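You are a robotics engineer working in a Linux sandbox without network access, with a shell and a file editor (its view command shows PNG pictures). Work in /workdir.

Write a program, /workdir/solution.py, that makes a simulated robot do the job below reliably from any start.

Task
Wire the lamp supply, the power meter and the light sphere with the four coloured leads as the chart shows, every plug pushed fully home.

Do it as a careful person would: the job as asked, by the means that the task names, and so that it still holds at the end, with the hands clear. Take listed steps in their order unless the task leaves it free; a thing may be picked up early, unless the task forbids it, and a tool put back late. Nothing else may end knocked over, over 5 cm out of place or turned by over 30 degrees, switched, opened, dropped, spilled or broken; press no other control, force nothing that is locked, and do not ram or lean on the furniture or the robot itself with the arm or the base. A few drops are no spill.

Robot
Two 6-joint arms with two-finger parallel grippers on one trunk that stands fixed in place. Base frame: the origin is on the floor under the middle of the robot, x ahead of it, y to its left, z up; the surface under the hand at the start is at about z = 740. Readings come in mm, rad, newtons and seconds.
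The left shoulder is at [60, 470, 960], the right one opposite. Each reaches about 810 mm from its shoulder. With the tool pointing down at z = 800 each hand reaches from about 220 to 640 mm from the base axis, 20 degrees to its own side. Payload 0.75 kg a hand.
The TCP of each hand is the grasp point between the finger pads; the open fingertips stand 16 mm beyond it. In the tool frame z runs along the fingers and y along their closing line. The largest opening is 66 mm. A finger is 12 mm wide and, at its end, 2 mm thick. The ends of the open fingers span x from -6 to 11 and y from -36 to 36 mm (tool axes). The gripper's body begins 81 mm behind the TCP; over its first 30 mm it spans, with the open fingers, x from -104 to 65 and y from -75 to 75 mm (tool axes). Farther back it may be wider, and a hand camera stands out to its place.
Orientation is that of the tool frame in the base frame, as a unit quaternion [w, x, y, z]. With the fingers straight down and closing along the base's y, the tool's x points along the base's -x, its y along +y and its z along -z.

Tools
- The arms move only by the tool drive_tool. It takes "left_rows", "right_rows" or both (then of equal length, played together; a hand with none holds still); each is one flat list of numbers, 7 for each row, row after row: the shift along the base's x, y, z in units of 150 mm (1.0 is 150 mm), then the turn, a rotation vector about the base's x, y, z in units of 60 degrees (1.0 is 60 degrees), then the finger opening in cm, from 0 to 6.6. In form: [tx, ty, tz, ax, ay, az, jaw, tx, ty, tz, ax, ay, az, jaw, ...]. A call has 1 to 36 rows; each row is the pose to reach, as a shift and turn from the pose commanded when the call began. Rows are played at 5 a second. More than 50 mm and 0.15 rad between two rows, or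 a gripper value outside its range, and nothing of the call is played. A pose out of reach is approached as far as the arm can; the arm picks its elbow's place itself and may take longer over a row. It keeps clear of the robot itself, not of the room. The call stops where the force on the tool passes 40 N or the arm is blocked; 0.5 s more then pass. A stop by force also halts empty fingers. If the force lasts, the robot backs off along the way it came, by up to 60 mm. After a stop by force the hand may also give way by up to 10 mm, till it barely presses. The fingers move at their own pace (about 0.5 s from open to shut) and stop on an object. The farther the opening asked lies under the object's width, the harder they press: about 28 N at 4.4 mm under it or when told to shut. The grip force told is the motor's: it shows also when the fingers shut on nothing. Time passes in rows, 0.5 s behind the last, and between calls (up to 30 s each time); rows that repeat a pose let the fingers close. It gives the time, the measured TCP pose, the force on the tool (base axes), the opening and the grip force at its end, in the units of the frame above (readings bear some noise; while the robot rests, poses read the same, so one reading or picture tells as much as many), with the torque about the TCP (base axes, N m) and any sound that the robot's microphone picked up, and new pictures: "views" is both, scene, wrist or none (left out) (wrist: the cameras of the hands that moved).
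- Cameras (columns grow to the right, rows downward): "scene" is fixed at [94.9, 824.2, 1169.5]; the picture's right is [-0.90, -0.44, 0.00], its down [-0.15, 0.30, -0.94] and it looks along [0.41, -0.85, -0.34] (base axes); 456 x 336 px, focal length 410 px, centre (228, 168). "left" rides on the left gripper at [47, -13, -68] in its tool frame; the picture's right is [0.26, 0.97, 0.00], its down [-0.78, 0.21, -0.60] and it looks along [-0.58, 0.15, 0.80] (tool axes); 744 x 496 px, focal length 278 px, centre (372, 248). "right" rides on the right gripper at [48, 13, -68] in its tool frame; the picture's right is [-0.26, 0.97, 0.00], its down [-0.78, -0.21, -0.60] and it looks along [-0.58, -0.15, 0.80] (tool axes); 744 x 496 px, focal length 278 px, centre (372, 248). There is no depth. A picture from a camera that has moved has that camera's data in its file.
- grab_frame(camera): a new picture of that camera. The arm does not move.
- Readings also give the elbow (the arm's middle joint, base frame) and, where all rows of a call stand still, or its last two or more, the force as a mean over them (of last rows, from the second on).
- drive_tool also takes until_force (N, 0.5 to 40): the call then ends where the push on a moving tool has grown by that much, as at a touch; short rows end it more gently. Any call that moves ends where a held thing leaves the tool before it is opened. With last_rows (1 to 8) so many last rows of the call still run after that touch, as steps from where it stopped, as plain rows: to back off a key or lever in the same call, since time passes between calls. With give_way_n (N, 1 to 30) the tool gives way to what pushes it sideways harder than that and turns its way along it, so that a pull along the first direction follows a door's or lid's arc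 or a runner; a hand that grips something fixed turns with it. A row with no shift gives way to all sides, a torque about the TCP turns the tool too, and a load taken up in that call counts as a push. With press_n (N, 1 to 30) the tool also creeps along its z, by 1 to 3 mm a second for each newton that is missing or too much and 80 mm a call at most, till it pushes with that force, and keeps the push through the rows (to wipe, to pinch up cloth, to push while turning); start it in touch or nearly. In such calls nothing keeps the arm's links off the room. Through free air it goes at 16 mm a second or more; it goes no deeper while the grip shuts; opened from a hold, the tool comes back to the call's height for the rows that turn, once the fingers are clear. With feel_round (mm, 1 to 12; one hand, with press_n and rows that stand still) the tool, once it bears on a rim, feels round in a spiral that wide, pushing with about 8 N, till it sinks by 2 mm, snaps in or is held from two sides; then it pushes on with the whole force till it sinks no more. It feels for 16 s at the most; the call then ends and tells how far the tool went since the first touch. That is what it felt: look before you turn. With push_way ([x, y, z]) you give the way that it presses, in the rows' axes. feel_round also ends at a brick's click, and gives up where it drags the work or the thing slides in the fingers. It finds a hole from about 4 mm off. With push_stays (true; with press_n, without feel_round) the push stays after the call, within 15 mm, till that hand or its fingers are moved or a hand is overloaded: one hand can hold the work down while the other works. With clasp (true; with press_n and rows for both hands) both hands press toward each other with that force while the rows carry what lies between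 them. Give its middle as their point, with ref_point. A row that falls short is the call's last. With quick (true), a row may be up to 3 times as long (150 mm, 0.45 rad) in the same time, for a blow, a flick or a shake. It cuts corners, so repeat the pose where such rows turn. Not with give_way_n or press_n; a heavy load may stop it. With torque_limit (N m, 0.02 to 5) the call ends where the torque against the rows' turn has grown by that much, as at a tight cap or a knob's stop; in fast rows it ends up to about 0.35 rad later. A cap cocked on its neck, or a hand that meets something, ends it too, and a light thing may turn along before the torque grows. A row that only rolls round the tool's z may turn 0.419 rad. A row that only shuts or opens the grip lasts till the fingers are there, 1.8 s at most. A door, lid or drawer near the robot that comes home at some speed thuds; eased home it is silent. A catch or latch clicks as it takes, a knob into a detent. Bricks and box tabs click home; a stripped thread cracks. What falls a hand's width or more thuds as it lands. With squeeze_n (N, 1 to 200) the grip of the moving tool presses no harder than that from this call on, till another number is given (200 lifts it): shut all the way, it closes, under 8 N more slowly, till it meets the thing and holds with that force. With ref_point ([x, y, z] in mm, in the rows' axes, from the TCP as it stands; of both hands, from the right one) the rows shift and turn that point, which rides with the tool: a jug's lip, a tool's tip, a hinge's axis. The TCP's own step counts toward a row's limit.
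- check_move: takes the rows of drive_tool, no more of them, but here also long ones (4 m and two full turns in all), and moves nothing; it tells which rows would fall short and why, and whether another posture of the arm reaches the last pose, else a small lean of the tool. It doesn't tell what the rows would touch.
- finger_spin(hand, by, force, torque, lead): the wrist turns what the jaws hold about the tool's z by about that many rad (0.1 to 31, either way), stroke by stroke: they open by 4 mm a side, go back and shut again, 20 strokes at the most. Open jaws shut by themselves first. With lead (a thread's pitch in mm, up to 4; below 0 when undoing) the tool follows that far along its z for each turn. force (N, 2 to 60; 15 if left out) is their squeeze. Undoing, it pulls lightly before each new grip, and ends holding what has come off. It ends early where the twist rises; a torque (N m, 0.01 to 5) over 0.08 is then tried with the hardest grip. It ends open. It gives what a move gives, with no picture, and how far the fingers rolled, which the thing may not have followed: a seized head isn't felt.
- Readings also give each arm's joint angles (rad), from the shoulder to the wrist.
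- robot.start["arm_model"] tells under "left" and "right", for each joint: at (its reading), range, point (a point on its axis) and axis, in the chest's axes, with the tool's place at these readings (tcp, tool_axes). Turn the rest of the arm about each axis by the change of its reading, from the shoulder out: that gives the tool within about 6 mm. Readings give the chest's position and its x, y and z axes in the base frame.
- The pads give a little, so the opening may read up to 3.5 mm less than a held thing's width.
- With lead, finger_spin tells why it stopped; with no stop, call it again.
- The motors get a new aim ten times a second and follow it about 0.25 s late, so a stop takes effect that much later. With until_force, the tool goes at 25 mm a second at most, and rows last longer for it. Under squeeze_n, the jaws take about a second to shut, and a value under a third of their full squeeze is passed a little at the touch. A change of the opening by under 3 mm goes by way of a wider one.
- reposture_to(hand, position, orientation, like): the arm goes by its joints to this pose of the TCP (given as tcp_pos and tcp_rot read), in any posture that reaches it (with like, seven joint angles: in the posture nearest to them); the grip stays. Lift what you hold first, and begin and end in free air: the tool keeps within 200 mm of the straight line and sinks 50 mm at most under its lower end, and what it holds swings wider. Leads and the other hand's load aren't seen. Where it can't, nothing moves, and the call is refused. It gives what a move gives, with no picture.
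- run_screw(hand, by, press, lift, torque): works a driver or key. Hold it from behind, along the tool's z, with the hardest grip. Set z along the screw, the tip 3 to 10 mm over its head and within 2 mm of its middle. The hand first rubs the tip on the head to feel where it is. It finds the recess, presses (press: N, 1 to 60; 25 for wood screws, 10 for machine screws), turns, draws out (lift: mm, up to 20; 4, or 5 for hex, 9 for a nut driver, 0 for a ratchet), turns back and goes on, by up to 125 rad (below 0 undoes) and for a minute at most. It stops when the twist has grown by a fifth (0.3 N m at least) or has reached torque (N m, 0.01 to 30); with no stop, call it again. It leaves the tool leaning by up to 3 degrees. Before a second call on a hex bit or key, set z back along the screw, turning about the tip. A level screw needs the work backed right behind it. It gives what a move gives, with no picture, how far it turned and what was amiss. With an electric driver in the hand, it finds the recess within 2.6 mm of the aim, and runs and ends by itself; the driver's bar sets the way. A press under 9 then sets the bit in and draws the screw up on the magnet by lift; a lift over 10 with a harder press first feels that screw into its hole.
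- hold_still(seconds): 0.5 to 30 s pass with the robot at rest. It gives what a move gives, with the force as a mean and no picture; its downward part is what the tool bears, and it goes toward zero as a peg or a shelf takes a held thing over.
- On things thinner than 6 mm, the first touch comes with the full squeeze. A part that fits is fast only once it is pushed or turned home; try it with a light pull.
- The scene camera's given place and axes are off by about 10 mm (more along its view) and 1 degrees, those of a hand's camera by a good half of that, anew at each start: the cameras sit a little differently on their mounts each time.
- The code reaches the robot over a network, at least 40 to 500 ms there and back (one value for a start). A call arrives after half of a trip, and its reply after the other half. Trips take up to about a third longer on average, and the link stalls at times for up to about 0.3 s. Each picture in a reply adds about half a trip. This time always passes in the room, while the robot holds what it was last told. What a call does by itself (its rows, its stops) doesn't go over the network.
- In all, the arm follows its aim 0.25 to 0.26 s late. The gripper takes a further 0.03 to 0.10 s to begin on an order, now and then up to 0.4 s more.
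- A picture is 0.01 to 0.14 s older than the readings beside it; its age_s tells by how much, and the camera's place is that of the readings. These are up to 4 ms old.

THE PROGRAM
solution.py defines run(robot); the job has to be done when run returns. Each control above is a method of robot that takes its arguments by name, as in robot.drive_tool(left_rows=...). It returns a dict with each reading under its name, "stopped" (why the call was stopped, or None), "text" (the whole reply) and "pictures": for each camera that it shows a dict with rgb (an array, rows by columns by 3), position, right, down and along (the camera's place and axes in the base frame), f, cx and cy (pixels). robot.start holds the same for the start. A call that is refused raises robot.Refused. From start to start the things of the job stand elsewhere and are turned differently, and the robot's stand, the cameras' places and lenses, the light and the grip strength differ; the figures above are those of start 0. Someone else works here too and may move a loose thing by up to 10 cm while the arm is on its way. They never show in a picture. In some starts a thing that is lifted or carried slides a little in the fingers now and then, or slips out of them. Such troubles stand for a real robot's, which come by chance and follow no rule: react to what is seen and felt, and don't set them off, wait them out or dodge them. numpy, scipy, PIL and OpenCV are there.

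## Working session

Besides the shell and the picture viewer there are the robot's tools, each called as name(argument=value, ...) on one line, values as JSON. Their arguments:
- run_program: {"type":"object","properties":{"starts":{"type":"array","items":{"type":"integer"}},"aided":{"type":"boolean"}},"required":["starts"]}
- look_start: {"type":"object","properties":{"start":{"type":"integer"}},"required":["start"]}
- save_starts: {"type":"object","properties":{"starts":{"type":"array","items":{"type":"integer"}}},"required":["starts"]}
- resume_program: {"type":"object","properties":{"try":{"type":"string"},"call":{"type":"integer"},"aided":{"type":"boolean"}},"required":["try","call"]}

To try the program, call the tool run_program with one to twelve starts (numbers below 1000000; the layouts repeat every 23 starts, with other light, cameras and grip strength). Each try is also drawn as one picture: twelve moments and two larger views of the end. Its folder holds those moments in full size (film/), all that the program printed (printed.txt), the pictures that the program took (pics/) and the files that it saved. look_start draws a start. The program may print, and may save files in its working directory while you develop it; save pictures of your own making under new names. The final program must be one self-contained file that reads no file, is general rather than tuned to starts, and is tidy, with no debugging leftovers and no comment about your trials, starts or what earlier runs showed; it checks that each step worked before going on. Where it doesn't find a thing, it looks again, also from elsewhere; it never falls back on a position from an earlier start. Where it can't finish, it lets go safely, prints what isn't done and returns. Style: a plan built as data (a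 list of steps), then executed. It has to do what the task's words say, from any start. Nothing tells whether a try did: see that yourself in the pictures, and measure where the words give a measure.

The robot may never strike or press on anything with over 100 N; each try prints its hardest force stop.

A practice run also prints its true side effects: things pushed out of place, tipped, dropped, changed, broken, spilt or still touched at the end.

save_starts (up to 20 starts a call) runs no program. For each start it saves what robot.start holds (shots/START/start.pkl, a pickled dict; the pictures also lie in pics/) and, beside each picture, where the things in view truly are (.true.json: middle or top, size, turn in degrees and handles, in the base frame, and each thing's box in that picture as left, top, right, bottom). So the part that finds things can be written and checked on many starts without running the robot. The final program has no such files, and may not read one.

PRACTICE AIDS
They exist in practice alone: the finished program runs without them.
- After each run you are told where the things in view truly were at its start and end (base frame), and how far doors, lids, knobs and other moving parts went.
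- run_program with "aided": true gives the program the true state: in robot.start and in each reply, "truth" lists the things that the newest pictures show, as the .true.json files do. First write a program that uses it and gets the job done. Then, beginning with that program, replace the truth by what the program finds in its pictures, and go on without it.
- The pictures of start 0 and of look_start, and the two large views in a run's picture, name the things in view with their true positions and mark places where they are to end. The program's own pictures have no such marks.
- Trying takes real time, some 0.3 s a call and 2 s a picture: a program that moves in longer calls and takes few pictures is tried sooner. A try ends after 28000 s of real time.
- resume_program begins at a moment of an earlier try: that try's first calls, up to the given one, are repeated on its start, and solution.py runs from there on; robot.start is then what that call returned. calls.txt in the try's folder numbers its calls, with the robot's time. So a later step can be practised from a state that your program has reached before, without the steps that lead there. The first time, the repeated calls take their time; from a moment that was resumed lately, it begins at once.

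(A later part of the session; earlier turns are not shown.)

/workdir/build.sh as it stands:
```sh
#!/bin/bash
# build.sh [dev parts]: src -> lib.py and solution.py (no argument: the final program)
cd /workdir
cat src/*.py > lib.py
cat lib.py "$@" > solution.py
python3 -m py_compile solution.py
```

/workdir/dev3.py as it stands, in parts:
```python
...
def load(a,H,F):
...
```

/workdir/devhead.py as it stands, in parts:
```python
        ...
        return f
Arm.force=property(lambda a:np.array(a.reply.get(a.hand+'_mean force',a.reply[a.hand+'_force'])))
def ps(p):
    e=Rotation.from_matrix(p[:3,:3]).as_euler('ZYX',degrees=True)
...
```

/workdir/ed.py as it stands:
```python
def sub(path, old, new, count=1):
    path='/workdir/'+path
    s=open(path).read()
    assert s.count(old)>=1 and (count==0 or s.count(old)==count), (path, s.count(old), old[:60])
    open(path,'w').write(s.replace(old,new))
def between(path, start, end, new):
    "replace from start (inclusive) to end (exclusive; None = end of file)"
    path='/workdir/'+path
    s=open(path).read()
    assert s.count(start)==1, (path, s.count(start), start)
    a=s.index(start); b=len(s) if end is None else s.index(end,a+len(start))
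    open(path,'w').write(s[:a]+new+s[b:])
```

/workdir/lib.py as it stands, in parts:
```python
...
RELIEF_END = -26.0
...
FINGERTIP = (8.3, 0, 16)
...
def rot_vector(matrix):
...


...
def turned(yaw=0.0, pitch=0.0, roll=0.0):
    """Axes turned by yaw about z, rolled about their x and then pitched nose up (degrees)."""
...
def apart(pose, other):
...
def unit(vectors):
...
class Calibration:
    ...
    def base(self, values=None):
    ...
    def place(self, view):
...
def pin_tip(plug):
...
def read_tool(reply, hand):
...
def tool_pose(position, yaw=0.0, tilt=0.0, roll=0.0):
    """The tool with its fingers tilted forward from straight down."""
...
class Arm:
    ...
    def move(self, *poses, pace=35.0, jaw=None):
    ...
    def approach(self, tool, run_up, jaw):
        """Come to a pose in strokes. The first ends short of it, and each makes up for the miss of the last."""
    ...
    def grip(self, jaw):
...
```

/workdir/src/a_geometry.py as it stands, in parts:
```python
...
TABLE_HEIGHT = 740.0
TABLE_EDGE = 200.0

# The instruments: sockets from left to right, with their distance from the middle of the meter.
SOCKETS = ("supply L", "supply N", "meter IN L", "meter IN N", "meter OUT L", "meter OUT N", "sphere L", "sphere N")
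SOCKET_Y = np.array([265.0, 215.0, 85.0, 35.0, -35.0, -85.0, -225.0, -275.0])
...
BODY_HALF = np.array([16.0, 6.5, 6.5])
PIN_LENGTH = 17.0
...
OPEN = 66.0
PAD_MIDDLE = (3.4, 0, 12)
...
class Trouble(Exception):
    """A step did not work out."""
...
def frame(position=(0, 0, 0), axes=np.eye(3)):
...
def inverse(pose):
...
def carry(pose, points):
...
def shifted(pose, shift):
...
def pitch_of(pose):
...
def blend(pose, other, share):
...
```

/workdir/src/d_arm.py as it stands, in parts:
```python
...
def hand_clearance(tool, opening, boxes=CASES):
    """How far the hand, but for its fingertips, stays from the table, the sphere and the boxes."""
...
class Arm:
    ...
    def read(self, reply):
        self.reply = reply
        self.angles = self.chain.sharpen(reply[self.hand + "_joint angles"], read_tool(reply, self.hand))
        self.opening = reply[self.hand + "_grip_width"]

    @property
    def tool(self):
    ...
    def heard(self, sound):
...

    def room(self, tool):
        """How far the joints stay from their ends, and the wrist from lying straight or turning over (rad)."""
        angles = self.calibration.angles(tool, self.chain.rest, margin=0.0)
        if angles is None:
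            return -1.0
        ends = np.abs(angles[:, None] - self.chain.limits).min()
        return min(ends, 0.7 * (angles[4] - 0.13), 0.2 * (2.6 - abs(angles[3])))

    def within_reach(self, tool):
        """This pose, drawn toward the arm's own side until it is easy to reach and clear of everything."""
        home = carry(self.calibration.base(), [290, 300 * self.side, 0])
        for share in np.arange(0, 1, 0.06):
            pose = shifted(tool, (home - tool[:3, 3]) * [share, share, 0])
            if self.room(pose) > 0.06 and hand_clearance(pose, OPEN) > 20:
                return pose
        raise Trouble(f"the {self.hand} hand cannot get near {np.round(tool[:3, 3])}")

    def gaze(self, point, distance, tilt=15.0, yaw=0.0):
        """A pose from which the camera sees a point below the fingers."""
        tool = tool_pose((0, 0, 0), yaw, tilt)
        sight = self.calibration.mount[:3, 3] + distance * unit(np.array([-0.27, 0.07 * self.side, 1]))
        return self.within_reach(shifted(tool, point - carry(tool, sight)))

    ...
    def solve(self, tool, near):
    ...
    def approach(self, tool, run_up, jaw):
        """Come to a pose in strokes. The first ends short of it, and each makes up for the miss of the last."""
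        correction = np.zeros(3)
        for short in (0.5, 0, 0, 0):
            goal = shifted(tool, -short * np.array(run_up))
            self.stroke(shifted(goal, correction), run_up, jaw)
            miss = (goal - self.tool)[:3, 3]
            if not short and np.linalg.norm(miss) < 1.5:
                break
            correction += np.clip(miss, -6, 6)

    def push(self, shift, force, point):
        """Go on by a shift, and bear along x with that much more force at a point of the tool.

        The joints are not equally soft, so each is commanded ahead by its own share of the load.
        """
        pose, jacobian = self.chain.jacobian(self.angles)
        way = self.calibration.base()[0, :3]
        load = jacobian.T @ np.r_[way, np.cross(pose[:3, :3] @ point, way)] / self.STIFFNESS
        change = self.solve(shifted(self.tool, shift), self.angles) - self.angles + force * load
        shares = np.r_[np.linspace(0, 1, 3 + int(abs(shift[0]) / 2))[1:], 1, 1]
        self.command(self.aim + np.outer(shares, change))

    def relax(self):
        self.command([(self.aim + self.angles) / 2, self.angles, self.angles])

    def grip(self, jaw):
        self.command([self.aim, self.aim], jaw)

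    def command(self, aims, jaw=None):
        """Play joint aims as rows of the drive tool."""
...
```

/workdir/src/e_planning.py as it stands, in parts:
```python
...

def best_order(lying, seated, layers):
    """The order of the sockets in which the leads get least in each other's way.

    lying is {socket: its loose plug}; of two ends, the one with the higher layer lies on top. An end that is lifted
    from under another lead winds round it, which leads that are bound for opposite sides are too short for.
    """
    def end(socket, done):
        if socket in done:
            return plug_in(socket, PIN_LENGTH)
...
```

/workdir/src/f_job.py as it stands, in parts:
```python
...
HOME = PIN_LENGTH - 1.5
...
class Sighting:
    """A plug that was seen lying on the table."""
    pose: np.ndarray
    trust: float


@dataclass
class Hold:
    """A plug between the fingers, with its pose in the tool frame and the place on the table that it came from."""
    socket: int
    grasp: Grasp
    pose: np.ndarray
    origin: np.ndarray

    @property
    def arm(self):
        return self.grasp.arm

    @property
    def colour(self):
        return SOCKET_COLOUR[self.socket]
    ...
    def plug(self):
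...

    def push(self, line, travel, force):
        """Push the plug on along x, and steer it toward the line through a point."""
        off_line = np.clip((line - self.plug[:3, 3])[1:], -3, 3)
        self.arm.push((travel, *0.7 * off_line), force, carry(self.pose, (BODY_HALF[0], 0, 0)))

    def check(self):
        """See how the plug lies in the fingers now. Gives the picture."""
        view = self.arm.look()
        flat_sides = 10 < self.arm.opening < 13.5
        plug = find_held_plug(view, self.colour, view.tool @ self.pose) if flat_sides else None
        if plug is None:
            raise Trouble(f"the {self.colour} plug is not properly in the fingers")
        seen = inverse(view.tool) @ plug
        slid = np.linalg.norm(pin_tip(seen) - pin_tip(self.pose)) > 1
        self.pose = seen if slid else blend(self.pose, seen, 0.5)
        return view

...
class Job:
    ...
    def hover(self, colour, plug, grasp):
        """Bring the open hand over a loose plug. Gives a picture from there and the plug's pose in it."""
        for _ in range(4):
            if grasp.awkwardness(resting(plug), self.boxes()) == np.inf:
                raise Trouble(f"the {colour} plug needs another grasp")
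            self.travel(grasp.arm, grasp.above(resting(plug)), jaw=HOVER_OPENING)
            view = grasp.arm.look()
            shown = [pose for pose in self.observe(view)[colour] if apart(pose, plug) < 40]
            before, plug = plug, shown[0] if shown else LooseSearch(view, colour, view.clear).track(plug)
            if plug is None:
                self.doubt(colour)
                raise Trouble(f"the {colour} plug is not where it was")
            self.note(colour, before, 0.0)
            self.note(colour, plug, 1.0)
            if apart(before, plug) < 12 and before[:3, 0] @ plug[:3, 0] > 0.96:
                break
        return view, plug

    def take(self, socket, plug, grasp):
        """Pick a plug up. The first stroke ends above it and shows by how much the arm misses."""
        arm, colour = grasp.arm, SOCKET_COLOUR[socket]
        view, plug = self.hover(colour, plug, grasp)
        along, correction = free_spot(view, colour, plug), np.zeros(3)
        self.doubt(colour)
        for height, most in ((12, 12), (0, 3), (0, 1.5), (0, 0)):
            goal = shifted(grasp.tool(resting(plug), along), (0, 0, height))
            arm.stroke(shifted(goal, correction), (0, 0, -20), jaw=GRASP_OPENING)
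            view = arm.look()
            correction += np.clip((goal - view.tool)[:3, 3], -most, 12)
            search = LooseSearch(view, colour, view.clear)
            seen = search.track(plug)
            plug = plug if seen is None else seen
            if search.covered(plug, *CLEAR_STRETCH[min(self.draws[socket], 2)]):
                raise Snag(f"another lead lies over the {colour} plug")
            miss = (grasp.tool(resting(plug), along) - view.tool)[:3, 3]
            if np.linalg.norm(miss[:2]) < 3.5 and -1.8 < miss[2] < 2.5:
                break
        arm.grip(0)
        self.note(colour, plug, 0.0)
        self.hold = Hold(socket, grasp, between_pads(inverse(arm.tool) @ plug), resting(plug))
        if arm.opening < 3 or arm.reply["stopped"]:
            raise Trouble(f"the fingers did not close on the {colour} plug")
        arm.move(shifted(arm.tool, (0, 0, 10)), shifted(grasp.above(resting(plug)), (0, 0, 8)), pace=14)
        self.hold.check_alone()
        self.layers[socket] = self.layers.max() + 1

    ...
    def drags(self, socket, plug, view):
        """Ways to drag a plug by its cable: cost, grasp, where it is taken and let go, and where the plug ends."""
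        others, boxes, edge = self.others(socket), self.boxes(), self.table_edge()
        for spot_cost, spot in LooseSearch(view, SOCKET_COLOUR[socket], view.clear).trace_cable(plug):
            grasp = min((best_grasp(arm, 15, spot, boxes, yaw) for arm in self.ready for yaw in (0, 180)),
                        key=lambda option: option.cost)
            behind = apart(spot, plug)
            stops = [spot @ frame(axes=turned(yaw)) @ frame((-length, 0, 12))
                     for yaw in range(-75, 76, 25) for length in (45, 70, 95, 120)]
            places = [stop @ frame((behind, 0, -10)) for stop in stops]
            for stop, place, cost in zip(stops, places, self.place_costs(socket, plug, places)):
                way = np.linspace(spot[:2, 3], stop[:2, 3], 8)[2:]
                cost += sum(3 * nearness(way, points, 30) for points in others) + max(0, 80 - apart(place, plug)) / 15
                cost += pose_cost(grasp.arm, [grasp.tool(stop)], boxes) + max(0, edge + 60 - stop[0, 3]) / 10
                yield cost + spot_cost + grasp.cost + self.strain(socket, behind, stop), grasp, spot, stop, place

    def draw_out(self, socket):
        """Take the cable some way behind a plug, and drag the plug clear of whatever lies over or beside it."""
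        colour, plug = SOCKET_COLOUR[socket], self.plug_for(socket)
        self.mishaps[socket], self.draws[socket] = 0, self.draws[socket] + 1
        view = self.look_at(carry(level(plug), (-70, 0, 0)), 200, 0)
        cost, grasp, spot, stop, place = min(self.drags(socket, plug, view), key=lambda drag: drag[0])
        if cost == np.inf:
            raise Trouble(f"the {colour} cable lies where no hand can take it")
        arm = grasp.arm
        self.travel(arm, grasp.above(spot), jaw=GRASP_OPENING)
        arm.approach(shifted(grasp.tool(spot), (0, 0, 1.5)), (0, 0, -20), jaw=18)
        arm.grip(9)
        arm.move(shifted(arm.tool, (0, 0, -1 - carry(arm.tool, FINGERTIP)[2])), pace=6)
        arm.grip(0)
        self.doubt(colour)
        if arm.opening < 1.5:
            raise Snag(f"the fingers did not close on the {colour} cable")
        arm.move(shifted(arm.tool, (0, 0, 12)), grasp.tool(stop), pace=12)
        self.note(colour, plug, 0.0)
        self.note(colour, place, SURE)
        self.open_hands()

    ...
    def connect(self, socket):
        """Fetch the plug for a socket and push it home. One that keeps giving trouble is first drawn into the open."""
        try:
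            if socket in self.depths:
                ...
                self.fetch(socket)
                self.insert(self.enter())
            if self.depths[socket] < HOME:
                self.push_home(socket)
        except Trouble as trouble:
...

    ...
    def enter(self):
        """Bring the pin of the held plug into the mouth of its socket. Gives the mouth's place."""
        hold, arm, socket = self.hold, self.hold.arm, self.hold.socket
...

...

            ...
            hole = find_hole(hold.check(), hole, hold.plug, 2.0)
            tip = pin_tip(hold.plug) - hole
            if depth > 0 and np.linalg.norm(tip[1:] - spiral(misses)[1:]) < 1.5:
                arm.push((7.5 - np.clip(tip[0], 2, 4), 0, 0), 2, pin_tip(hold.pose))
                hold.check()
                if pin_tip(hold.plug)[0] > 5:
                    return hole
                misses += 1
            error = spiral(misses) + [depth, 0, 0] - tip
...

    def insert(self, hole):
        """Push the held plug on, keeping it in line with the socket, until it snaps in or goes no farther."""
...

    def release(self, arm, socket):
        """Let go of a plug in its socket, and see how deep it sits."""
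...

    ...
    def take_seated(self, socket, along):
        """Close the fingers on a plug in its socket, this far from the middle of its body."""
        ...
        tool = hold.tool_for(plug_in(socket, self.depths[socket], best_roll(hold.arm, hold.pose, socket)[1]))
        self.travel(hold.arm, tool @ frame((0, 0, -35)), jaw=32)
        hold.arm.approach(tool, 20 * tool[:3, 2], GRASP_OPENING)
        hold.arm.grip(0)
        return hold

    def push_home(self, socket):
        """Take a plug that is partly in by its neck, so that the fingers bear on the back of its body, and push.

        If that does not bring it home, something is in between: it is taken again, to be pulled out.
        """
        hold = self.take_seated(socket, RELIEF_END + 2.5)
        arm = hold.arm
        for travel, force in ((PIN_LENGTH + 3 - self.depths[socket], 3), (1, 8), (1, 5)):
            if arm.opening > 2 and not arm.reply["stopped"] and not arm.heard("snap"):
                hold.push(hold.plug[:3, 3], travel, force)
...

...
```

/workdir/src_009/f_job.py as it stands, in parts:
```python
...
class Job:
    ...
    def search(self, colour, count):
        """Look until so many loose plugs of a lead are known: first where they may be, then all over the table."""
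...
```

```bash
cd /workdir && cat > pushes.py <<'EOF'
import re,glob,sys,numpy as np
np.set_printoptions(precision=1,suppress=True,linewidth=200)
num=lambda s:np.array([float(x) for x in re.findall(r'-?\d+\.?\d*',s)])
rows=[]
for f in sorted(sum((glob.glob(f'runs/{p}*/printed.txt') for p in sys.argv[2:]),[])):
    P=[];snap=False
    for l in open(f):
        if l.startswith('  ENTER'): k=l.split()[1:3];P=[]
        if l.startswith('    held') and 'tip' in l: tip=num(l.split('tip')[1])
        if "'snap'" in l: snap=True
        if l.startswith('    push'): P.append((num(l),snap,tip[0]));snap=False
        if l.startswith('    depth') and P:
            big=[i for i,p in enumerate(P) if p[0][3]>=9]
            if big: rows.append((f[14:-12],k,P[big[0]-1],P[big[0]:],float(l.split()[3])))
            P=[]
from collections import Counter
print(Counter(next((i for i,p in enumerate(r[3]) if p[1]),-1) for r in rows))
for n,k,p0,P,d in rows:
    if not P[0][1] or np.linalg.norm(P[-1][0][7:])>float(sys.argv[1]):
        print(n,k[0],k[1][0],'F0',p0[0][7:].round(),'tip %.0f'%P[0][2],*[f"| {p[0][4:7]} d{(p[0][7:]-p0[0][7:]).round()}{'*'*p[1]}" for p in P],d)
print('after-snap travel',np.percentile([r[3][-1][0][4] for r in rows if len(r[3])>1 and r[3][-2][1]],[5,25,50,75,90,97,100]))
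EOF
python3 pushes.py 33 013 014 | sed -E 's/\[ +/[/g; s/  +/ /g; s/\.([] ])/\1/g'; python3 vv.py 014_start151 6 1.7 50 51 52 53 54 160 105 106 108 109 110 111
```

```text
Counter({0: 152, 1: 25, 2: 13, -1: 3, 3: 1})
116 3 l F0 [-8 6 2] tip 8 | [9.3 -0.4 -0 ] d[-15 6 -2] | [3.1 0.4 -0.3] d[-14 3 -4]* | [1.2 0 0 ] d[-11 -3 -3] 18.1
116 1 l F0 [-9 4 1] tip 8 | [9.4 -0.3 -0.1] d[-13 1 2] | [2.4 -0.1 0.1] d[-12 0 -1] | [2.4 -0.1 -0.5] d[-14 -1 -2]* | [0.1 -0.1 0 ] d[-18 0 -2] 18.5
119 1 l F0 [-8 6 1] tip 7 | [10.2 -0.7 -0 ] d[-10 0 -1] | [2.6 0.2 -0.5] d[-9 -2 -4]* | [0.7 0 0.1] d[-11 -2 -3] 18.3
119 3 r F0 [-11 -12 -0] tip 7 | [8.9 0.2 -0.4] d[-10 -0 0] | [4.1 0.3 -0.9] d[-7 6 -2]* | [0.1 0.1 0 ] d[-12 2 -1] 17.6
121 1 l F0 [-10 8 2] tip 7 | [7 -0.1 0 ] d[-13 2 2] | [1.6 -0.5 0 ] d[-18 4 2] | [4.4 0.6 -0.3] d[-15 -1 1]* | [0.4 -0 -0.4] d[-22 3 3] 18.3
121 3 r F0 [-11 -9 4] tip 7 | [8 -0.7 -0.9] d[-12 -2 0] | [4.8 -1 -0.3] d[-9 2 -2]* | [0.4 0.2 -0.9] d[-11 3 1] 18.4
123 3 l F0 [-10 8 1] tip 6 | [10.2 -0.4 0.1] d[-15 6 2] | [4.5 -0.1 0.2] d[-10 -2 1]* | [0.1 0.1 0 ] d[-19 4 2] 17.7
123 1 l F0 [-8 4 1] tip 8 | [8.9 -0.2 0.2] d[-13 2 1] | [2.4 -0.4 -0 ] d[-13 0 1] | [2.5 -0.1 -0 ] d[-16 0 -1]* | [0.2 0.1 -0.1] d[-20 1 1] 18.4
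126 1 l F0 [-10 9 2] tip 7 | [8.7 0.6 -0.2] d[-13 3 2] | [3.1 0.2 0.2] d[-10 -1 -0]* | [0.9 0.4 -0.4] d[-14 -0 1] 17.5
126 7 r F0 [-8 -3 4] tip 8 | [9.2 0.3 0.7] d[-11 -0 -1] | [1.3 0.5 0.3] d[-9 0 -4]* | [0.3 0 -0.2] d[-15 1 1] 18.5
132 1 l F0 [-7 6 2] tip 6 | [9.7 0.3 -0.4] d[-14 5 1] | [4.4 0.5 -0.5] d[-15 3 -0]* | [0.1 -0.2 -0 ] d[-16 1 1] 18.1
132 2 r F0 [-11 -11 2] tip 6 | [11.7 0.3 -0.3] d[-12 -2 2]* | [0 0.1 -0 ] d[-17 -6 2] 17.3
132 3 r F0 [-10 -10 2] tip 7 | [7.8 0.7 -0.4] d[-15 -5 2] | [3.6 -0.3 -0.3] d[-11 1 -0]* | [0.2 -0 -0.2] d[-7 10 1] 17.8
133 4 r F0 [-10 -10 2] tip 5 | [8.1 0.8 -0.2] d[-15 -6 3] | [2.2 -0.3 -0.7] d[-14 -2 -1]* | [0.2 0.3 0.1] d[-19 -6 0] 16.4
134 0 l F0 [-10 4 4] tip 7 | [10 0.4 -0.3] d[-14 3 1]* | [0.2 -0.2 -0.1] d[-21 5 3] 18.0
134 3 l F0 [-10 9 2] tip 7 | [9.1 -0.6 -0.7] d[-8 -1 -0] | [2.7 0.2 -0.6] d[-9 -3 -3]* | [1.3 0.1 -0.2] d[-9 -5 -3] 18.9
134 1 l F0 [-11 7 2] tip 8 | [10 0.4 -0.3] d[-8 -0 -1] | [2.7 0 0.2] d[-11 -0 -3]* | [0.2 -0.1 -0.1] d[-15 0 -1] 18.2
135 3 r F0 [-7 -8 2] tip 7 | [7.5 1.2 0.3] d[-11 0 1] | [2.3 -0.3 0.1] d[-12 0 -1] | [1.2 0.2 -0.2] d[-15 -0 -1]* | [0 0.2 -0 ] d[-18 -1 -0] 17.7
135 1 l F0 [-8 7 3] tip 8 | [7.7 0 0.4] d[-12 2 2] | [4.5 0.1 0.2] d[-12 0 -0]* | [0.1 -0.1 -0.1] d[-14 0 1] 18.2
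135 7 r F0 [-7 -3 2] tip 8 | [6.7 0.3 -0.1] d[-10 -0 1] | [0.6 0.2 -0.2] d[-14 -1 1] | [1.7 0.4 -0.7] d[-14 0 0]* | [0.1 -0 -0.1] d[-16 -1 -2] 18.5
137 3 l F0 [-7 7 1] tip 6 | [10.8 -0.4 -0.9] d[-14 5 -1] | [1 0.1 -0.1] d[-14 3 -0] | [3.9 0.3 -0.4] d[-15 1 -4]* | [0.1 -0.1 -0 ] d[-19 3 -3] 18.2
137 1 l F0 [-6 4 0] tip 7 | [7.2 0.1 -0.4] d[-13 1 1] | [1.2 0.4 -0.2] d[-16 2 -1] | [1.2 0.2 -0.2] d[-19 2 -1] 13.0
137 1 l F0 [-5 2 2] tip 7 | [6.8 -0.1 -0.4] d[-13 2 0] | [0.8 0.2 -0.3] d[-17 3 0] | [3.5 0 -0.7] d[-20 3 -0] 17.1
138 3 l F0 [-7 6 2] tip 7 | [8.3 -0.5 -0.8] d[-17 10 2] | [3 0.1 0.2] d[-9 -3 -2]* | [1.2 0 -0.5] d[-12 -2 -0] 17.8
141 3 l F0 [-10 9 1] tip 7 | [8.5 -0.5 0.5] d[-15 5 2] | [2.4 0.5 0.4] d[-14 2 0]* | [1.7 -0.2 -0.3] d[-16 1 1] 17.4
141 1 l F0 [-10 4 1] tip 8 | [8.1 -0.2 -0.2] d[-11 1 2] | [4.2 0.1 -0.3] d[-9 -1 0]* | [0.4 -0 -0.4] d[-14 -0 3] 17.5
143 3 l F0 [-7 7 1] tip 8 | [8.5 -0.1 -0.4] d[-13 6 1] | [0.9 0 0 ] d[-16 5 1] | [1.7 -0.3 -0.4] d[-20 8 2] | [4.4 0.4 -0.4] d[-20 3 1]* | [0.2 -0 -0.1] d[-25 8 3] 17.7
143 1 l F0 [-6 4 0] tip 8 | [7.9 0.5 -0.4] d[-14 3 2] | [1.1 0.2 -0.2] d[-17 4 3] | [4.3 0.1 -0.2] d[-18 3 2]* | [0.9 -0.3 -0.4] d[-22 5 4] 18.5
145 1 l F0 [-6 2 1] tip 7 | [7.5 0.5 0.4] d[-17 4 2] | [1.4 0.4 0.1] d[-19 4 4] | [4.2 0.5 0.2] d[-17 2 2]* | [0.3 0.2 -0.9] d[-23 4 6] 18.0
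145 3 l F0 [-9 9 2] tip 7 | [9.1 0.5 0.2] d[-12 3 1] | [3.3 0.8 0.1] d[-10 -1 -3]* | [0.3 -0.3 -0.1] d[-15 -1 1] 17.8
147 3 l F0 [-10 10 2] tip 8 | [9.7 0.1 -0.4] d[-10 1 -1] | [2.4 0.4 0.2] d[-12 0 -3]* | [0.1 -0.1 -0 ] d[-13 -1 -2] 18.1
147 1 l F0 [-9 4 1] tip 7 | [10.5 0.3 -0.3] d[-8 0 -1] | [2.5 0.3 0.2] d[-7 -2 -4]* | [0.4 -0.2 -0.1] d[-14 0 -1] 18.0
148 3 l F0 [-5 4 2] tip 7 | [6.3 -1 -0.2] d[-17 10 2] | [1.1 0 0.1] d[-18 7 2] | [4.7 0.3 -1 ] d[-19 5 2]* | [0.1 -0.1 -0.2] d[-17 1 2] 17.5
148 1 l F0 [-7 3 1] tip 8 | [7.4 -0.5 -0.2] d[-13 3 2] | [0.7 0.1 0.1] d[-17 3 1] | [4.2 0.1 -0.2] d[-16 2 1]* | [0.3 -0.1 -0.2] d[-21 3 3] 18.4
151 4 r F0 [-12 -11 2] tip 6 | [8.1 0.6 1 ] d[-18 -7 5]* | [-0 0.2 -0.9] d[-19 -7 8] 15.5
151 5 r F0 [-15 -14 3] tip 6 | [5.4 1.7 -1.1] d[-18 -6 4] | [-0.4 -0.3 -0.1] d[15 13 -1] 11.8
151 5 r F0 [-13 -11 4] tip 6 | [9.6 0.8 0.9] d[-15 -5 1]* | [0 0 0] d[-17 -5 2] 17.1
151 1 l F0 [-9 4 1] tip 8 | [8.4 0.4 0.5] d[-14 2 1] | [3.2 0.4 0.5] d[-13 2 -0]* | [1.1 0.2 -0.4] d[-17 2 1] 18.7
152 3 l F0 [-6 7 2] tip 6 | [8 -0.8 -0.7] d[-15 6 2] | [4.9 0.1 -0.7] d[-11 -2 0]* | [0.2 -0.1 -0.2] d[-16 2 2] 17.9
153 3 l F0 [-11 10 2] tip 8 | [7.8 -0.3 0.3] d[-8 -3 1] | [3 0.2 0.3] d[-10 -2 -1] | [2 0.1 -0 ] d[-17 1 -0]* | [0.2 -0.3 -0.2] d[-13 -6 2] 17.6
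153 1 l F0 [-9 5 2] tip 7 | [8 -0.3 -0.3] d[-13 2 2] | [0.9 -0.1 0 ] d[-14 0 3] | [4 -0.2 -0.4] d[-19 2 4]* | [0.3 -0.1 -0.4] d[-20 1 6] 17.7
153 4 r F0 [-10 -10 3] tip 7 | [9.7 0.4 -0.5] d[-13 -3 0]* | [0.1 0.3 -0.1] d[-18 -6 2] 16.6
154 3 l F0 [-6 7 1] tip 7 | [9.5 -0.5 -0 ] d[-14 6 1] | [4.3 0 0.3] d[-12 -1 -2]* | [0.2 -0 -0.1] d[-15 1 0] 18.3
154 1 l F0 [-8 6 2] tip 8 | [8.2 0.1 0.1] d[-13 1 2] | [4.3 0.2 0.2] d[-12 0 0]* | [0.1 0 -0.1] d[-14 -1 0] 17.5
159 1 l F0 [-7 4 1] tip 7 | [10.6 -0 -0.9] d[-11 1 1] | [2.7 0.2 -0.6] d[-11 0 -1]* | [0.2 -0 0.2] d[-15 1 -2] 18.4
159 3 l F0 [-9 9 1] tip 7 | [9.4 -0.3 -0.5] d[-14 4 1] | [0.9 -0.2 -0.1] d[-15 2 1] | [3.6 0.6 -0.5] d[-12 -3 0]* | [-0 -0.1 -0.1] d[-13 -6 1] 18.1
159 2 l F0 [-10 9 4] tip 7 | [9.7 0.4 -0.4] d[-6 -1 -4] | [2.6 0.2 -0.2] d[-9 -2 -4]* | [0.1 -0.2 -0 ] d[-13 -1 -3] 19.5
after-snap travel [0 0.1 0.2 0.2 0.7 1.2 1.7]
```

View /workdir/tmp/m.png

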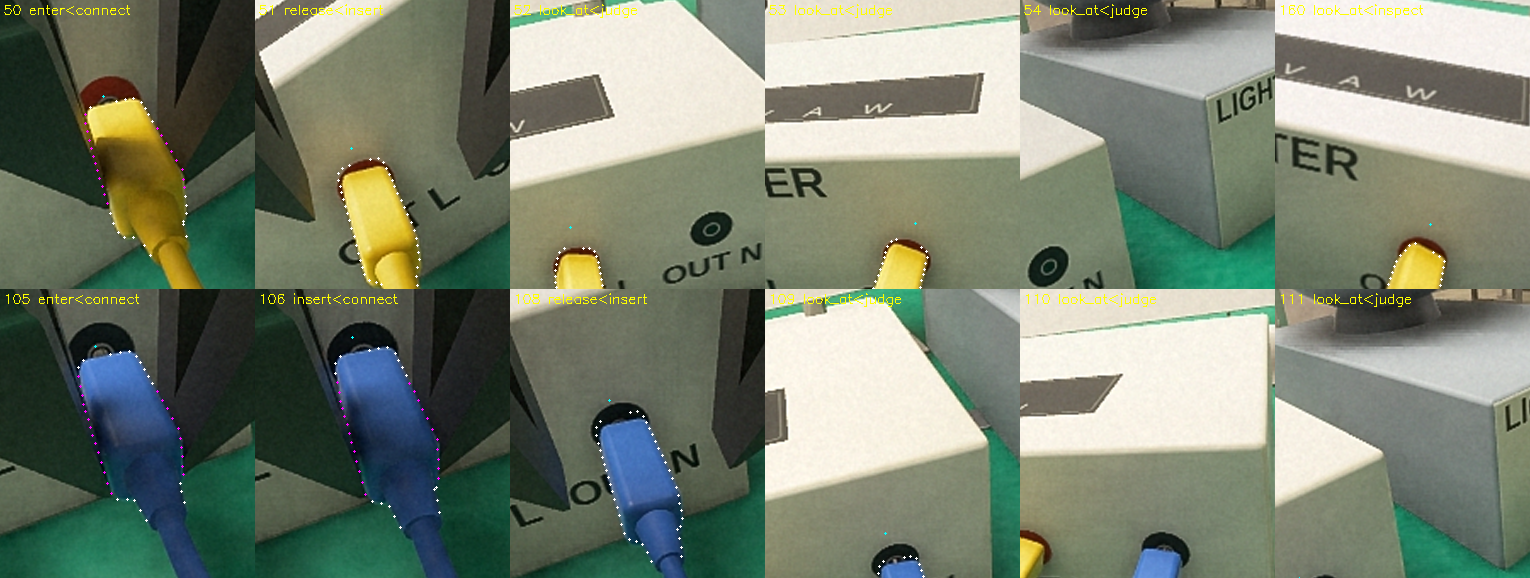

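```bash
cd /workdir && cat > devbody.py <<'EOF'

import pickle,re
def run(robot):
    out=[]
    o=read_tool(robot.start,'left')
    for tilt,yaw,y in itertools.product((0,15,35),(-50,0,45,90),(0,75,150,225,330)):
        rows=[];P=[tool_pose((x,y,757),yaw,tilt) for x in range(380,199,-10)]
        for p in P: rows+=[*(p[:3,3]-o[:3,3])/150,*rot_vector(p[:3,:3]@o[:3,:3].T)/np.radians(60),2.4]
        r=robot.check_move(left_rows=[float(v) for v in rows])
        out.append((tilt,yaw,y,r['text']))
    pickle.dump(out,open('body.pkl','wb'))
EOF
./build.sh devbody.py
```

```text
(no output)
```

run_program(starts=[0], aided=true)

```text
start 0: the program ran to its end; ended at 3 s after 60 calls; force stops 0; side effects: none; picture: runs/015_start0/film.png
truly, at the start (base frame, mm): red lead middle [308.0, 88.0, 743.0]; red plug middle [412.0, 149.0, 746.0], turned -92.0 degrees; red plug middle [406.0, 19.0, 746.0], turned -92.0 degrees; black lead middle [406.0, 343.0, 743.0]; black plug middle [524.0, 363.0, 746.0], turned -113.0 degrees; black plug middle [473.0, 244.0, 746.0], turned -113.0 degrees; yellow lead middle [264.0, -194.0, 743.0]; yellow plug middle [356.0, -115.0, 747.0], turned -81.0 degrees; yellow plug middle [370.0, -246.0, 746.0], turned -82.0 degrees; blue lead middle [342.0, -139.0, 743.0]; blue plug middle [427.0, -54.0, 746.0], turned -78.0 degrees; blue plug middle [454.0, -182.0, 746.0], turned -78.0 degrees
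truly, at the end (base frame, mm): red lead middle [308.0, 88.0, 743.0]; red plug middle [412.0, 149.0, 746.0], turned -92.0 degrees; red plug middle [406.0, 19.0, 746.0], turned -92.0 degrees; black lead middle [406.0, 343.0, 743.0]; black plug middle [524.0, 363.0, 746.0], turned -113.0 degrees; black plug middle [473.0, 244.0, 746.0], turned -113.0 degrees; yellow lead middle [264.0, -194.0, 743.0]; yellow plug middle [356.0, -115.0, 747.0], turned -81.0 degrees; yellow plug middle [370.0, -246.0, 746.0], turned -82.0 degrees; blue lead middle [342.0, -139.0, 743.0]; blue plug middle [427.0, -54.0, 746.0], turned -78.0 degrees; blue plug middle [454.0, -182.0, 746.0], turned -78.0 degrees
```

```bash
cd /workdir && ./build.sh devhead.py; python3 - <<'EOF'
import pickle,re
O=pickle.load(open('/workdir/runs/015_start0/body.pkl','rb'))
print(O[26][3][:600])
for t,w,y,s in O:
    m=re.search(r"row (\d+): ([^;)]*)",s)
    print((t,w,y),m and (390-10*int(m[1]),m[2][-12:]),end='\n' if y==330 else ' ')
EOF
```

```text
left hand would fall short: row 14, 15, 16, 17, 18, 19 (row 14: the arm would meet the robot's body; short by 12.0 mm and 0.0 rad; no clear posture reaches the last pose from here; it does with the tool turned by [0.0, 0.524, 0.0] rad about the base axes)
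(0, -50, 0) (230, "robot's body") (0, -50, 75) (230, "robot's body") (0, -50, 150) (230, "robot's body") (0, -50, 225) (230, "robot's body") (0, -50, 330) (230, "robot's body")
(0, 0, 0) (230, "robot's body") (0, 0, 75) (230, "robot's body") (0, 0, 150) (230, "robot's body") (0, 0, 225) (230, "robot's body") (0, 0, 330) (230, "robot's body")
(0, 45, 0) (230, "robot's body") (0, 45, 75) (230, "robot's body") (0, 45, 150) (230, "robot's body") (0, 45, 225) (230, "robot's body") (0, 45, 330) (230, "robot's body")
(0, 90, 0) (230, "robot's body") (0, 90, 75) (230, "robot's body") (0, 90, 150) (230, "robot's body") (0, 90, 225) (230, "robot's body") (0, 90, 330) (230, "robot's body")
(15, -50, 0) (250, "robot's body") (15, -50, 75) (250, "robot's body") (15, -50, 150) (250, "robot's body") (15, -50, 225) (250, "robot's body") (15, -50, 330) (250, "robot's body")
(15, 0, 0) (250, "robot's body") (15, 0, 75) (250, "robot's body") (15, 0, 150) (250, "robot's body") (15, 0, 225) (250, "robot's body") (15, 0, 330) (250, "robot's body")
(15, 45, 0) (250, "robot's body") (15, 45, 75) (250, "robot's body") (15, 45, 150) (250, "robot's body") (15, 45, 225) (250, "robot's body") (15, 45, 330) (250, "robot's body")
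(15, 90, 0) (380, 'the shoulder') (15, 90, 75) (250, "robot's body") (15, 90, 150) (250, "robot's body") (15, 90, 225) (250, "robot's body") (15, 90, 330) (250, "robot's body")
(35, -50, 0) (270, "robot's body") (35, -50, 75) (270, "robot's body") (35, -50, 150) (380, 'this posture') (35, -50, 225) (380, 'this posture') (35, -50, 330) (270, 'the shoulder')
(35, 0, 0) (270, "robot's body") (35, 0, 75) (270, "robot's body") (35, 0, 150) (270, "robot's body") (35, 0, 225) (270, "robot's body") (35, 0, 330) (270, "robot's body")
(35, 45, 0) (380, 'the shoulder') (35, 45, 75) (270, "robot's body") (35, 45, 150) (270, "robot's body") (35, 45, 225) (270, "robot's body") (35, 45, 330) (270, "robot's body")
(35, 90, 0) (380, 'the shoulder') (35, 90, 75) (380, 'the shoulder') (35, 90, 150) (250, "robot's body") (35, 90, 225) (250, "robot's body") (35, 90, 330) (250, "robot's body")
```

```bash
cd /workdir && rm -rf src_014 && cp -r src src_014 && python3 - <<'EOF'
from ed import *
# ---- arm
sub('src/d_arm.py','''        self.opening = reply[self.hand + "_grip_width"]
''','''        self.opening = reply[self.hand + "_grip_width"]
        self.force = np.array(reply.get(self.hand + "_mean force", reply[self.hand + "_force"]))
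''')
sub('devhead.py','''Arm.force=property(lambda a:np.array(a.reply.get(a.hand+'_mean force',a.reply[a.hand+'_force'])))
''','')
between('src/d_arm.py','    def room(self, tool):','    def gaze(','''    def room(self, tool):
        """How far the joints stay from their ends, and the wrist from lying straight or turning over (rad).

        A low hand near the robot's own stand counts as having little room too.
        """
        angles = self.calibration.angles(tool, self.chain.rest, margin=0.0)
        if angles is None:
            return -1.0
        ends = np.abs(angles[:, None] - self.chain.limits).min()
        stand = (carry(inverse(self.calibration.base()) @ tool, (0, 0, -75))[::2] - STAND_ZONE).max()
        return min(ends, 0.7 * (angles[4] - 0.13), 0.2 * (2.6 - abs(angles[3])), stand / 120)

    def within_reach(self, tool):
        """This pose, drawn toward the arm's own side and if need be set upright, until it is easy and clear."""
        home = carry(self.calibration.base(), [290, 300 * self.side, 0])
        for upright, share in itertools.product((0, 0.3, 0.6, 1), np.arange(0, 1, 0.06)):
            pose = shifted(blend(tool, tool_pose(tool[:3, 3]), upright), (home - tool[:3, 3]) * [share, share, 0])
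            if self.room(pose) > 0.06 and hand_clearance(pose, OPEN) > 20:
                return pose
        raise Trouble(f"the {self.hand} hand cannot get near {np.round(tool[:3, 3])}")

''')
sub('src/a_geometry.py','''TABLE_EDGE = 200.0
''','''TABLE_EDGE = 200.0
# The root of the fingers has to stay beyond this x or above this z of the base frame.
STAND_ZONE = (243.0, 850.0)
''')
between('src/d_arm.py','    def push(self, shift','    def relax','''    def push(self, shift, force, point):
        """Go on by a shift, and bear with so much more force at a point of the tool.

        The joints are not equally soft, so each is commanded ahead by its own share of the load.
        """
        pose, jacobian = self.chain.jacobian(self.angles)
        load = jacobian.T @ np.r_[force, np.cross(pose[:3, :3] @ point, force)] / self.STIFFNESS
        change = self.solve(shifted(self.tool, shift), self.angles) - self.angles + load
        shares = np.r_[np.linspace(0, 1, 3 + int(np.linalg.norm(shift) / 2))[1:], 1, 1]
        self.command(self.aim + np.outer(shares, change))

    @property
    def grounded(self):
        """Whether the hand bears on something below it."""
        return self.force[2] > 9

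''')
sub('src/d_arm.py','''            if not short and np.linalg.norm(miss) < 1.5:
                break
            correction += np.clip(miss, -6, 6)''','''            miss[2] = max(miss[2], 0.5) if self.grounded else miss[2]
            if not short and np.linalg.norm(miss) < 1.5:
                break
            correction += np.clip(miss, -6, 6)''')

# ---- job
sub('src/f_job.py','''    pose: np.ndarray
    origin: np.ndarray
''','''    pose: np.ndarray
    origin: np.ndarray
    idle_force: np.ndarray = None
''')
sub('src/f_job.py','''    """A plug between the fingers, with its pose in the tool frame and the place on the table that it came from."""
''','''    """A plug between the fingers, with its pose in the tool frame and the place on the table that it came from.

    The idle force is what the joints' friction makes the arm read while it moves freely toward the socket.
    """
''')
between('src/f_job.py','    def push(self, line, travel, force):','    def check(self):','''    def push(self, travel, force):
        """Push the plug on, and bear on it with this force along x but none from the side, which would jam the pin."""
        borne = self.idle_force - self.arm.force
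        self.arm.push((travel, 0, 0), (force, 0, 0) - borne, carry(self.pose, (BODY_HALF[0], 0, 0)))

    def press_in(self, travel, still_held=lambda: True):
        """Push ever harder until the plug snaps in, slips in the fingers or goes no farther."""
        for force in (10, 13, 15, 17, 19, 21, 23):
            self.push(travel, force)
            if self.arm.reply["stopped"]:
                return
            if self.arm.heard("snap"):
                return self.push(1.5, max(force, 12))
            if not still_held() or np.linalg.norm(self.idle_force - (force, 0, 0)) > 31:
                return
            travel = 2

    def check_pressed(self):
        """See that the plug has not jammed in the mouth of its socket. Gives whether the fingers still have a hold."""
        self.check()
        if pin_tip(self.plug)[0] < 8 or abs(pitch_of(self.plug)) > 9:
            raise Trouble(f"the {self.colour} plug jams in the mouth of {SOCKETS[self.socket]}")
        return carry(inverse(self.pose), PAD_MIDDLE)[0] < 7

''')
sub('src/f_job.py','arm.push((7.5 - np.clip(tip[0], 2, 4), 0, 0), 2, pin_tip(hold.pose))','arm.push((7.5 - np.clip(tip[0], 2, 4), 0, 0), (2, 0, 0), pin_tip(hold.pose))')
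sub('src/f_job.py','''                if pin_tip(hold.plug)[0] > 5:
                    return hole
''','''                if pin_tip(hold.plug)[0] > 5:
                    return
''')
sub('src/f_job.py','''            tip = pin_tip(hold.plug) - hole
''','''            tip = pin_tip(hold.plug) - hole
            hold.idle_force = arm.force if depth < 0 else hold.idle_force
''')
sub('src/f_job.py','''into the mouth of its socket. Gives the mouth's place."""''','''into the mouth of its socket."""''')
sub('src/f_job.py','''                self.insert(self.enter())
''','''                self.enter()
                self.insert()
''')
between('src/f_job.py','    def insert(self, hole):','    def release(','''    def insert(self):
        hold = self.hold
        hold.press_in(PIN_LENGTH + 1 - pin_tip(hold.plug)[0], hold.check_pressed)
        self.hold, self.depths[hold.socket] = None, 0.0
        self.release(hold.arm, hold.socket)

''')
EOF
cat > t15.py <<'EOF'
# idle force: last free stroke vs entering push
import pickle,glob,numpy as np
np.set_printoptions(precision=1,suppress=True,linewidth=200)
R=[]
for f in sorted(glob.glob('runs/01[34]_*/moves.pkl')):
    M=pickle.load(open(f,'rb'))
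    for i,m in enumerate(M):
        if m['tag']=='insert' and M[i-1]['tag']=='enter' and len(M[i-3]['aims'])==10:
            s=np.array([1,1 if m['hand']=='left' else -1,1])
            R.append([M[i-3]['force']*s,M[i-2]['force']*s,M[i-1]['force']*s])
R=np.array(R);print(len(R),R.mean(0),R.std(0),sep='\n')
for a,b in ((0,1),(0,2),(1,2)): d=R[:,b]-R[:,a];print(a,b,d.mean(0),d.std(0),np.abs(d).max(0))
EOF
python3 t15.py
```

```text
167
[[-6.2  6.   1.9]
 [-6.7  6.1  2.2]
 [-9.1  6.5  3. ]]
[[1.9 2.7 1.1]
 [1.6 2.7 1.2]
 [1.7 2.8 1.2]]
0 1 [-0.5  0.2  0.3] [1.7 1.3 1.2] [9.6 5.9 4.5]
0 2 [-2.9  0.5  1. ] [2.1 1.8 1.4] [9.9 9.1 6. ]
1 2 [-2.4  0.4  0.7] [1.6 1.5 1.1] [6.  8.  3.4]
```

```bash
cd /workdir && python3 - <<'EOF'
from ed import *
sub('src/f_job.py','def press_in(self, travel, still_held=lambda: True):','def press_in(self, travel, still_held):')
sub('src/f_job.py','(10, 13, 15, 17, 19, 21, 23)','range(13, 26, 2)')
sub('src/f_job.py','self.push(1.5, max(force, 12))','self.push(1.5, max(force, 15))')
between('src/f_job.py','''        self.travel(hold.arm, tool @ frame((0, 0, -35)), jaw=32)''','    def push_home','''        self.travel(hold.arm, tool @ frame((0, 0, -35)), jaw=32)
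        hold.arm.move(shifted(tool, (-5, 0, 0)), pace=10)
        hold.arm.approach(tool, (12, 0, 0), jaw=28)
        hold.idle_force = hold.arm.force
        hold.arm.grip(0)
        return hold

''')
between('src/f_job.py','''        hold = self.take_seated(socket, RELIEF_END + 2.5)''','''        if self.depths[socket] < HOME:
            self.hold =''','''        hold = self.take_seated(socket, RELIEF_END + 2.5)
        hold.press_in(3, lambda: hold.arm.opening > 2)
        self.release(hold.arm, socket)
''')
# take: do not press the fingertips down
sub('src/f_job.py','''            correction += np.clip((goal - view.tool)[:3, 3], -most, 12)
''','''            correction += np.clip((goal - view.tool)[:3, 3], (-most, -most, 0.5 if arm.grounded else -most), 12)
''')
sub('src/f_job.py','''and -1.8 < miss[2] < 2.5:''','''and (-3 if arm.grounded else -1.8) < miss[2] < 2.5:''')
sub('src/f_job.py','''        arm.move(shifted(arm.tool, (0, 0, -1 - carry(arm.tool, FINGERTIP)[2])), pace=6)
''','''        for _ in range(4):
            if not arm.grounded:
                arm.push((0, 0, -1), (0, 0, -2), FINGERTIP)
''')
sub('src/f_job.py','''            places = [stop @ frame((behind, 0, -10)) for stop in stops]
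''','''            places = [trailed(plug, spot, stop) for stop in stops]
''')
sub('src/f_job.py','max(0, 80 - apart(place, plug)) / 15','max(0, 70 - apart(place, plug)) / 10')
sub('src/e_planning.py','def best_order(','''def trailed(plug, start, stop):
    """Where a plug comes to lie when a spot of its cable is dragged from one pose to another."""
    middle, length = plug[:2, 3], apart(plug, start)
    for hand in np.linspace(start[:2, 3], stop[:2, 3], 8):
        way = unit(middle - hand)
        middle = hand + length * way
    return frame((*middle, BODY_HALF[2]), turned(np.degrees(np.arctan2(way[1], way[0]))))


def best_order(''')
EOF
cat devpress.py; sed -n '/def connect/,/def fetch/p' src/f_job.py
```

```text
def _press(r,job,hole):
    k=list(job.depths)[-1]
    job.inspect(k);job.push_home(k);job.inspect(k)
wrap(Job,'insert',_press)
    def connect(self, socket):
        """Fetch the plug for a socket and push it home. One that keeps giving trouble is first drawn into the open."""
        try:
            if socket in self.depths:
                self.inspect(socket)
            else:
                if self.mishaps[socket] >= PATIENCE:
                    self.draw_out(socket)
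                self.fetch(socket)
                self.enter()
                self.insert()
            if self.depths[socket] < HOME:
                self.push_home(socket)
        except Trouble as trouble:
            self.mishaps[socket] += PATIENCE if isinstance(trouble, Snag) else 1
            raise

    def fetch(self, socket):
```

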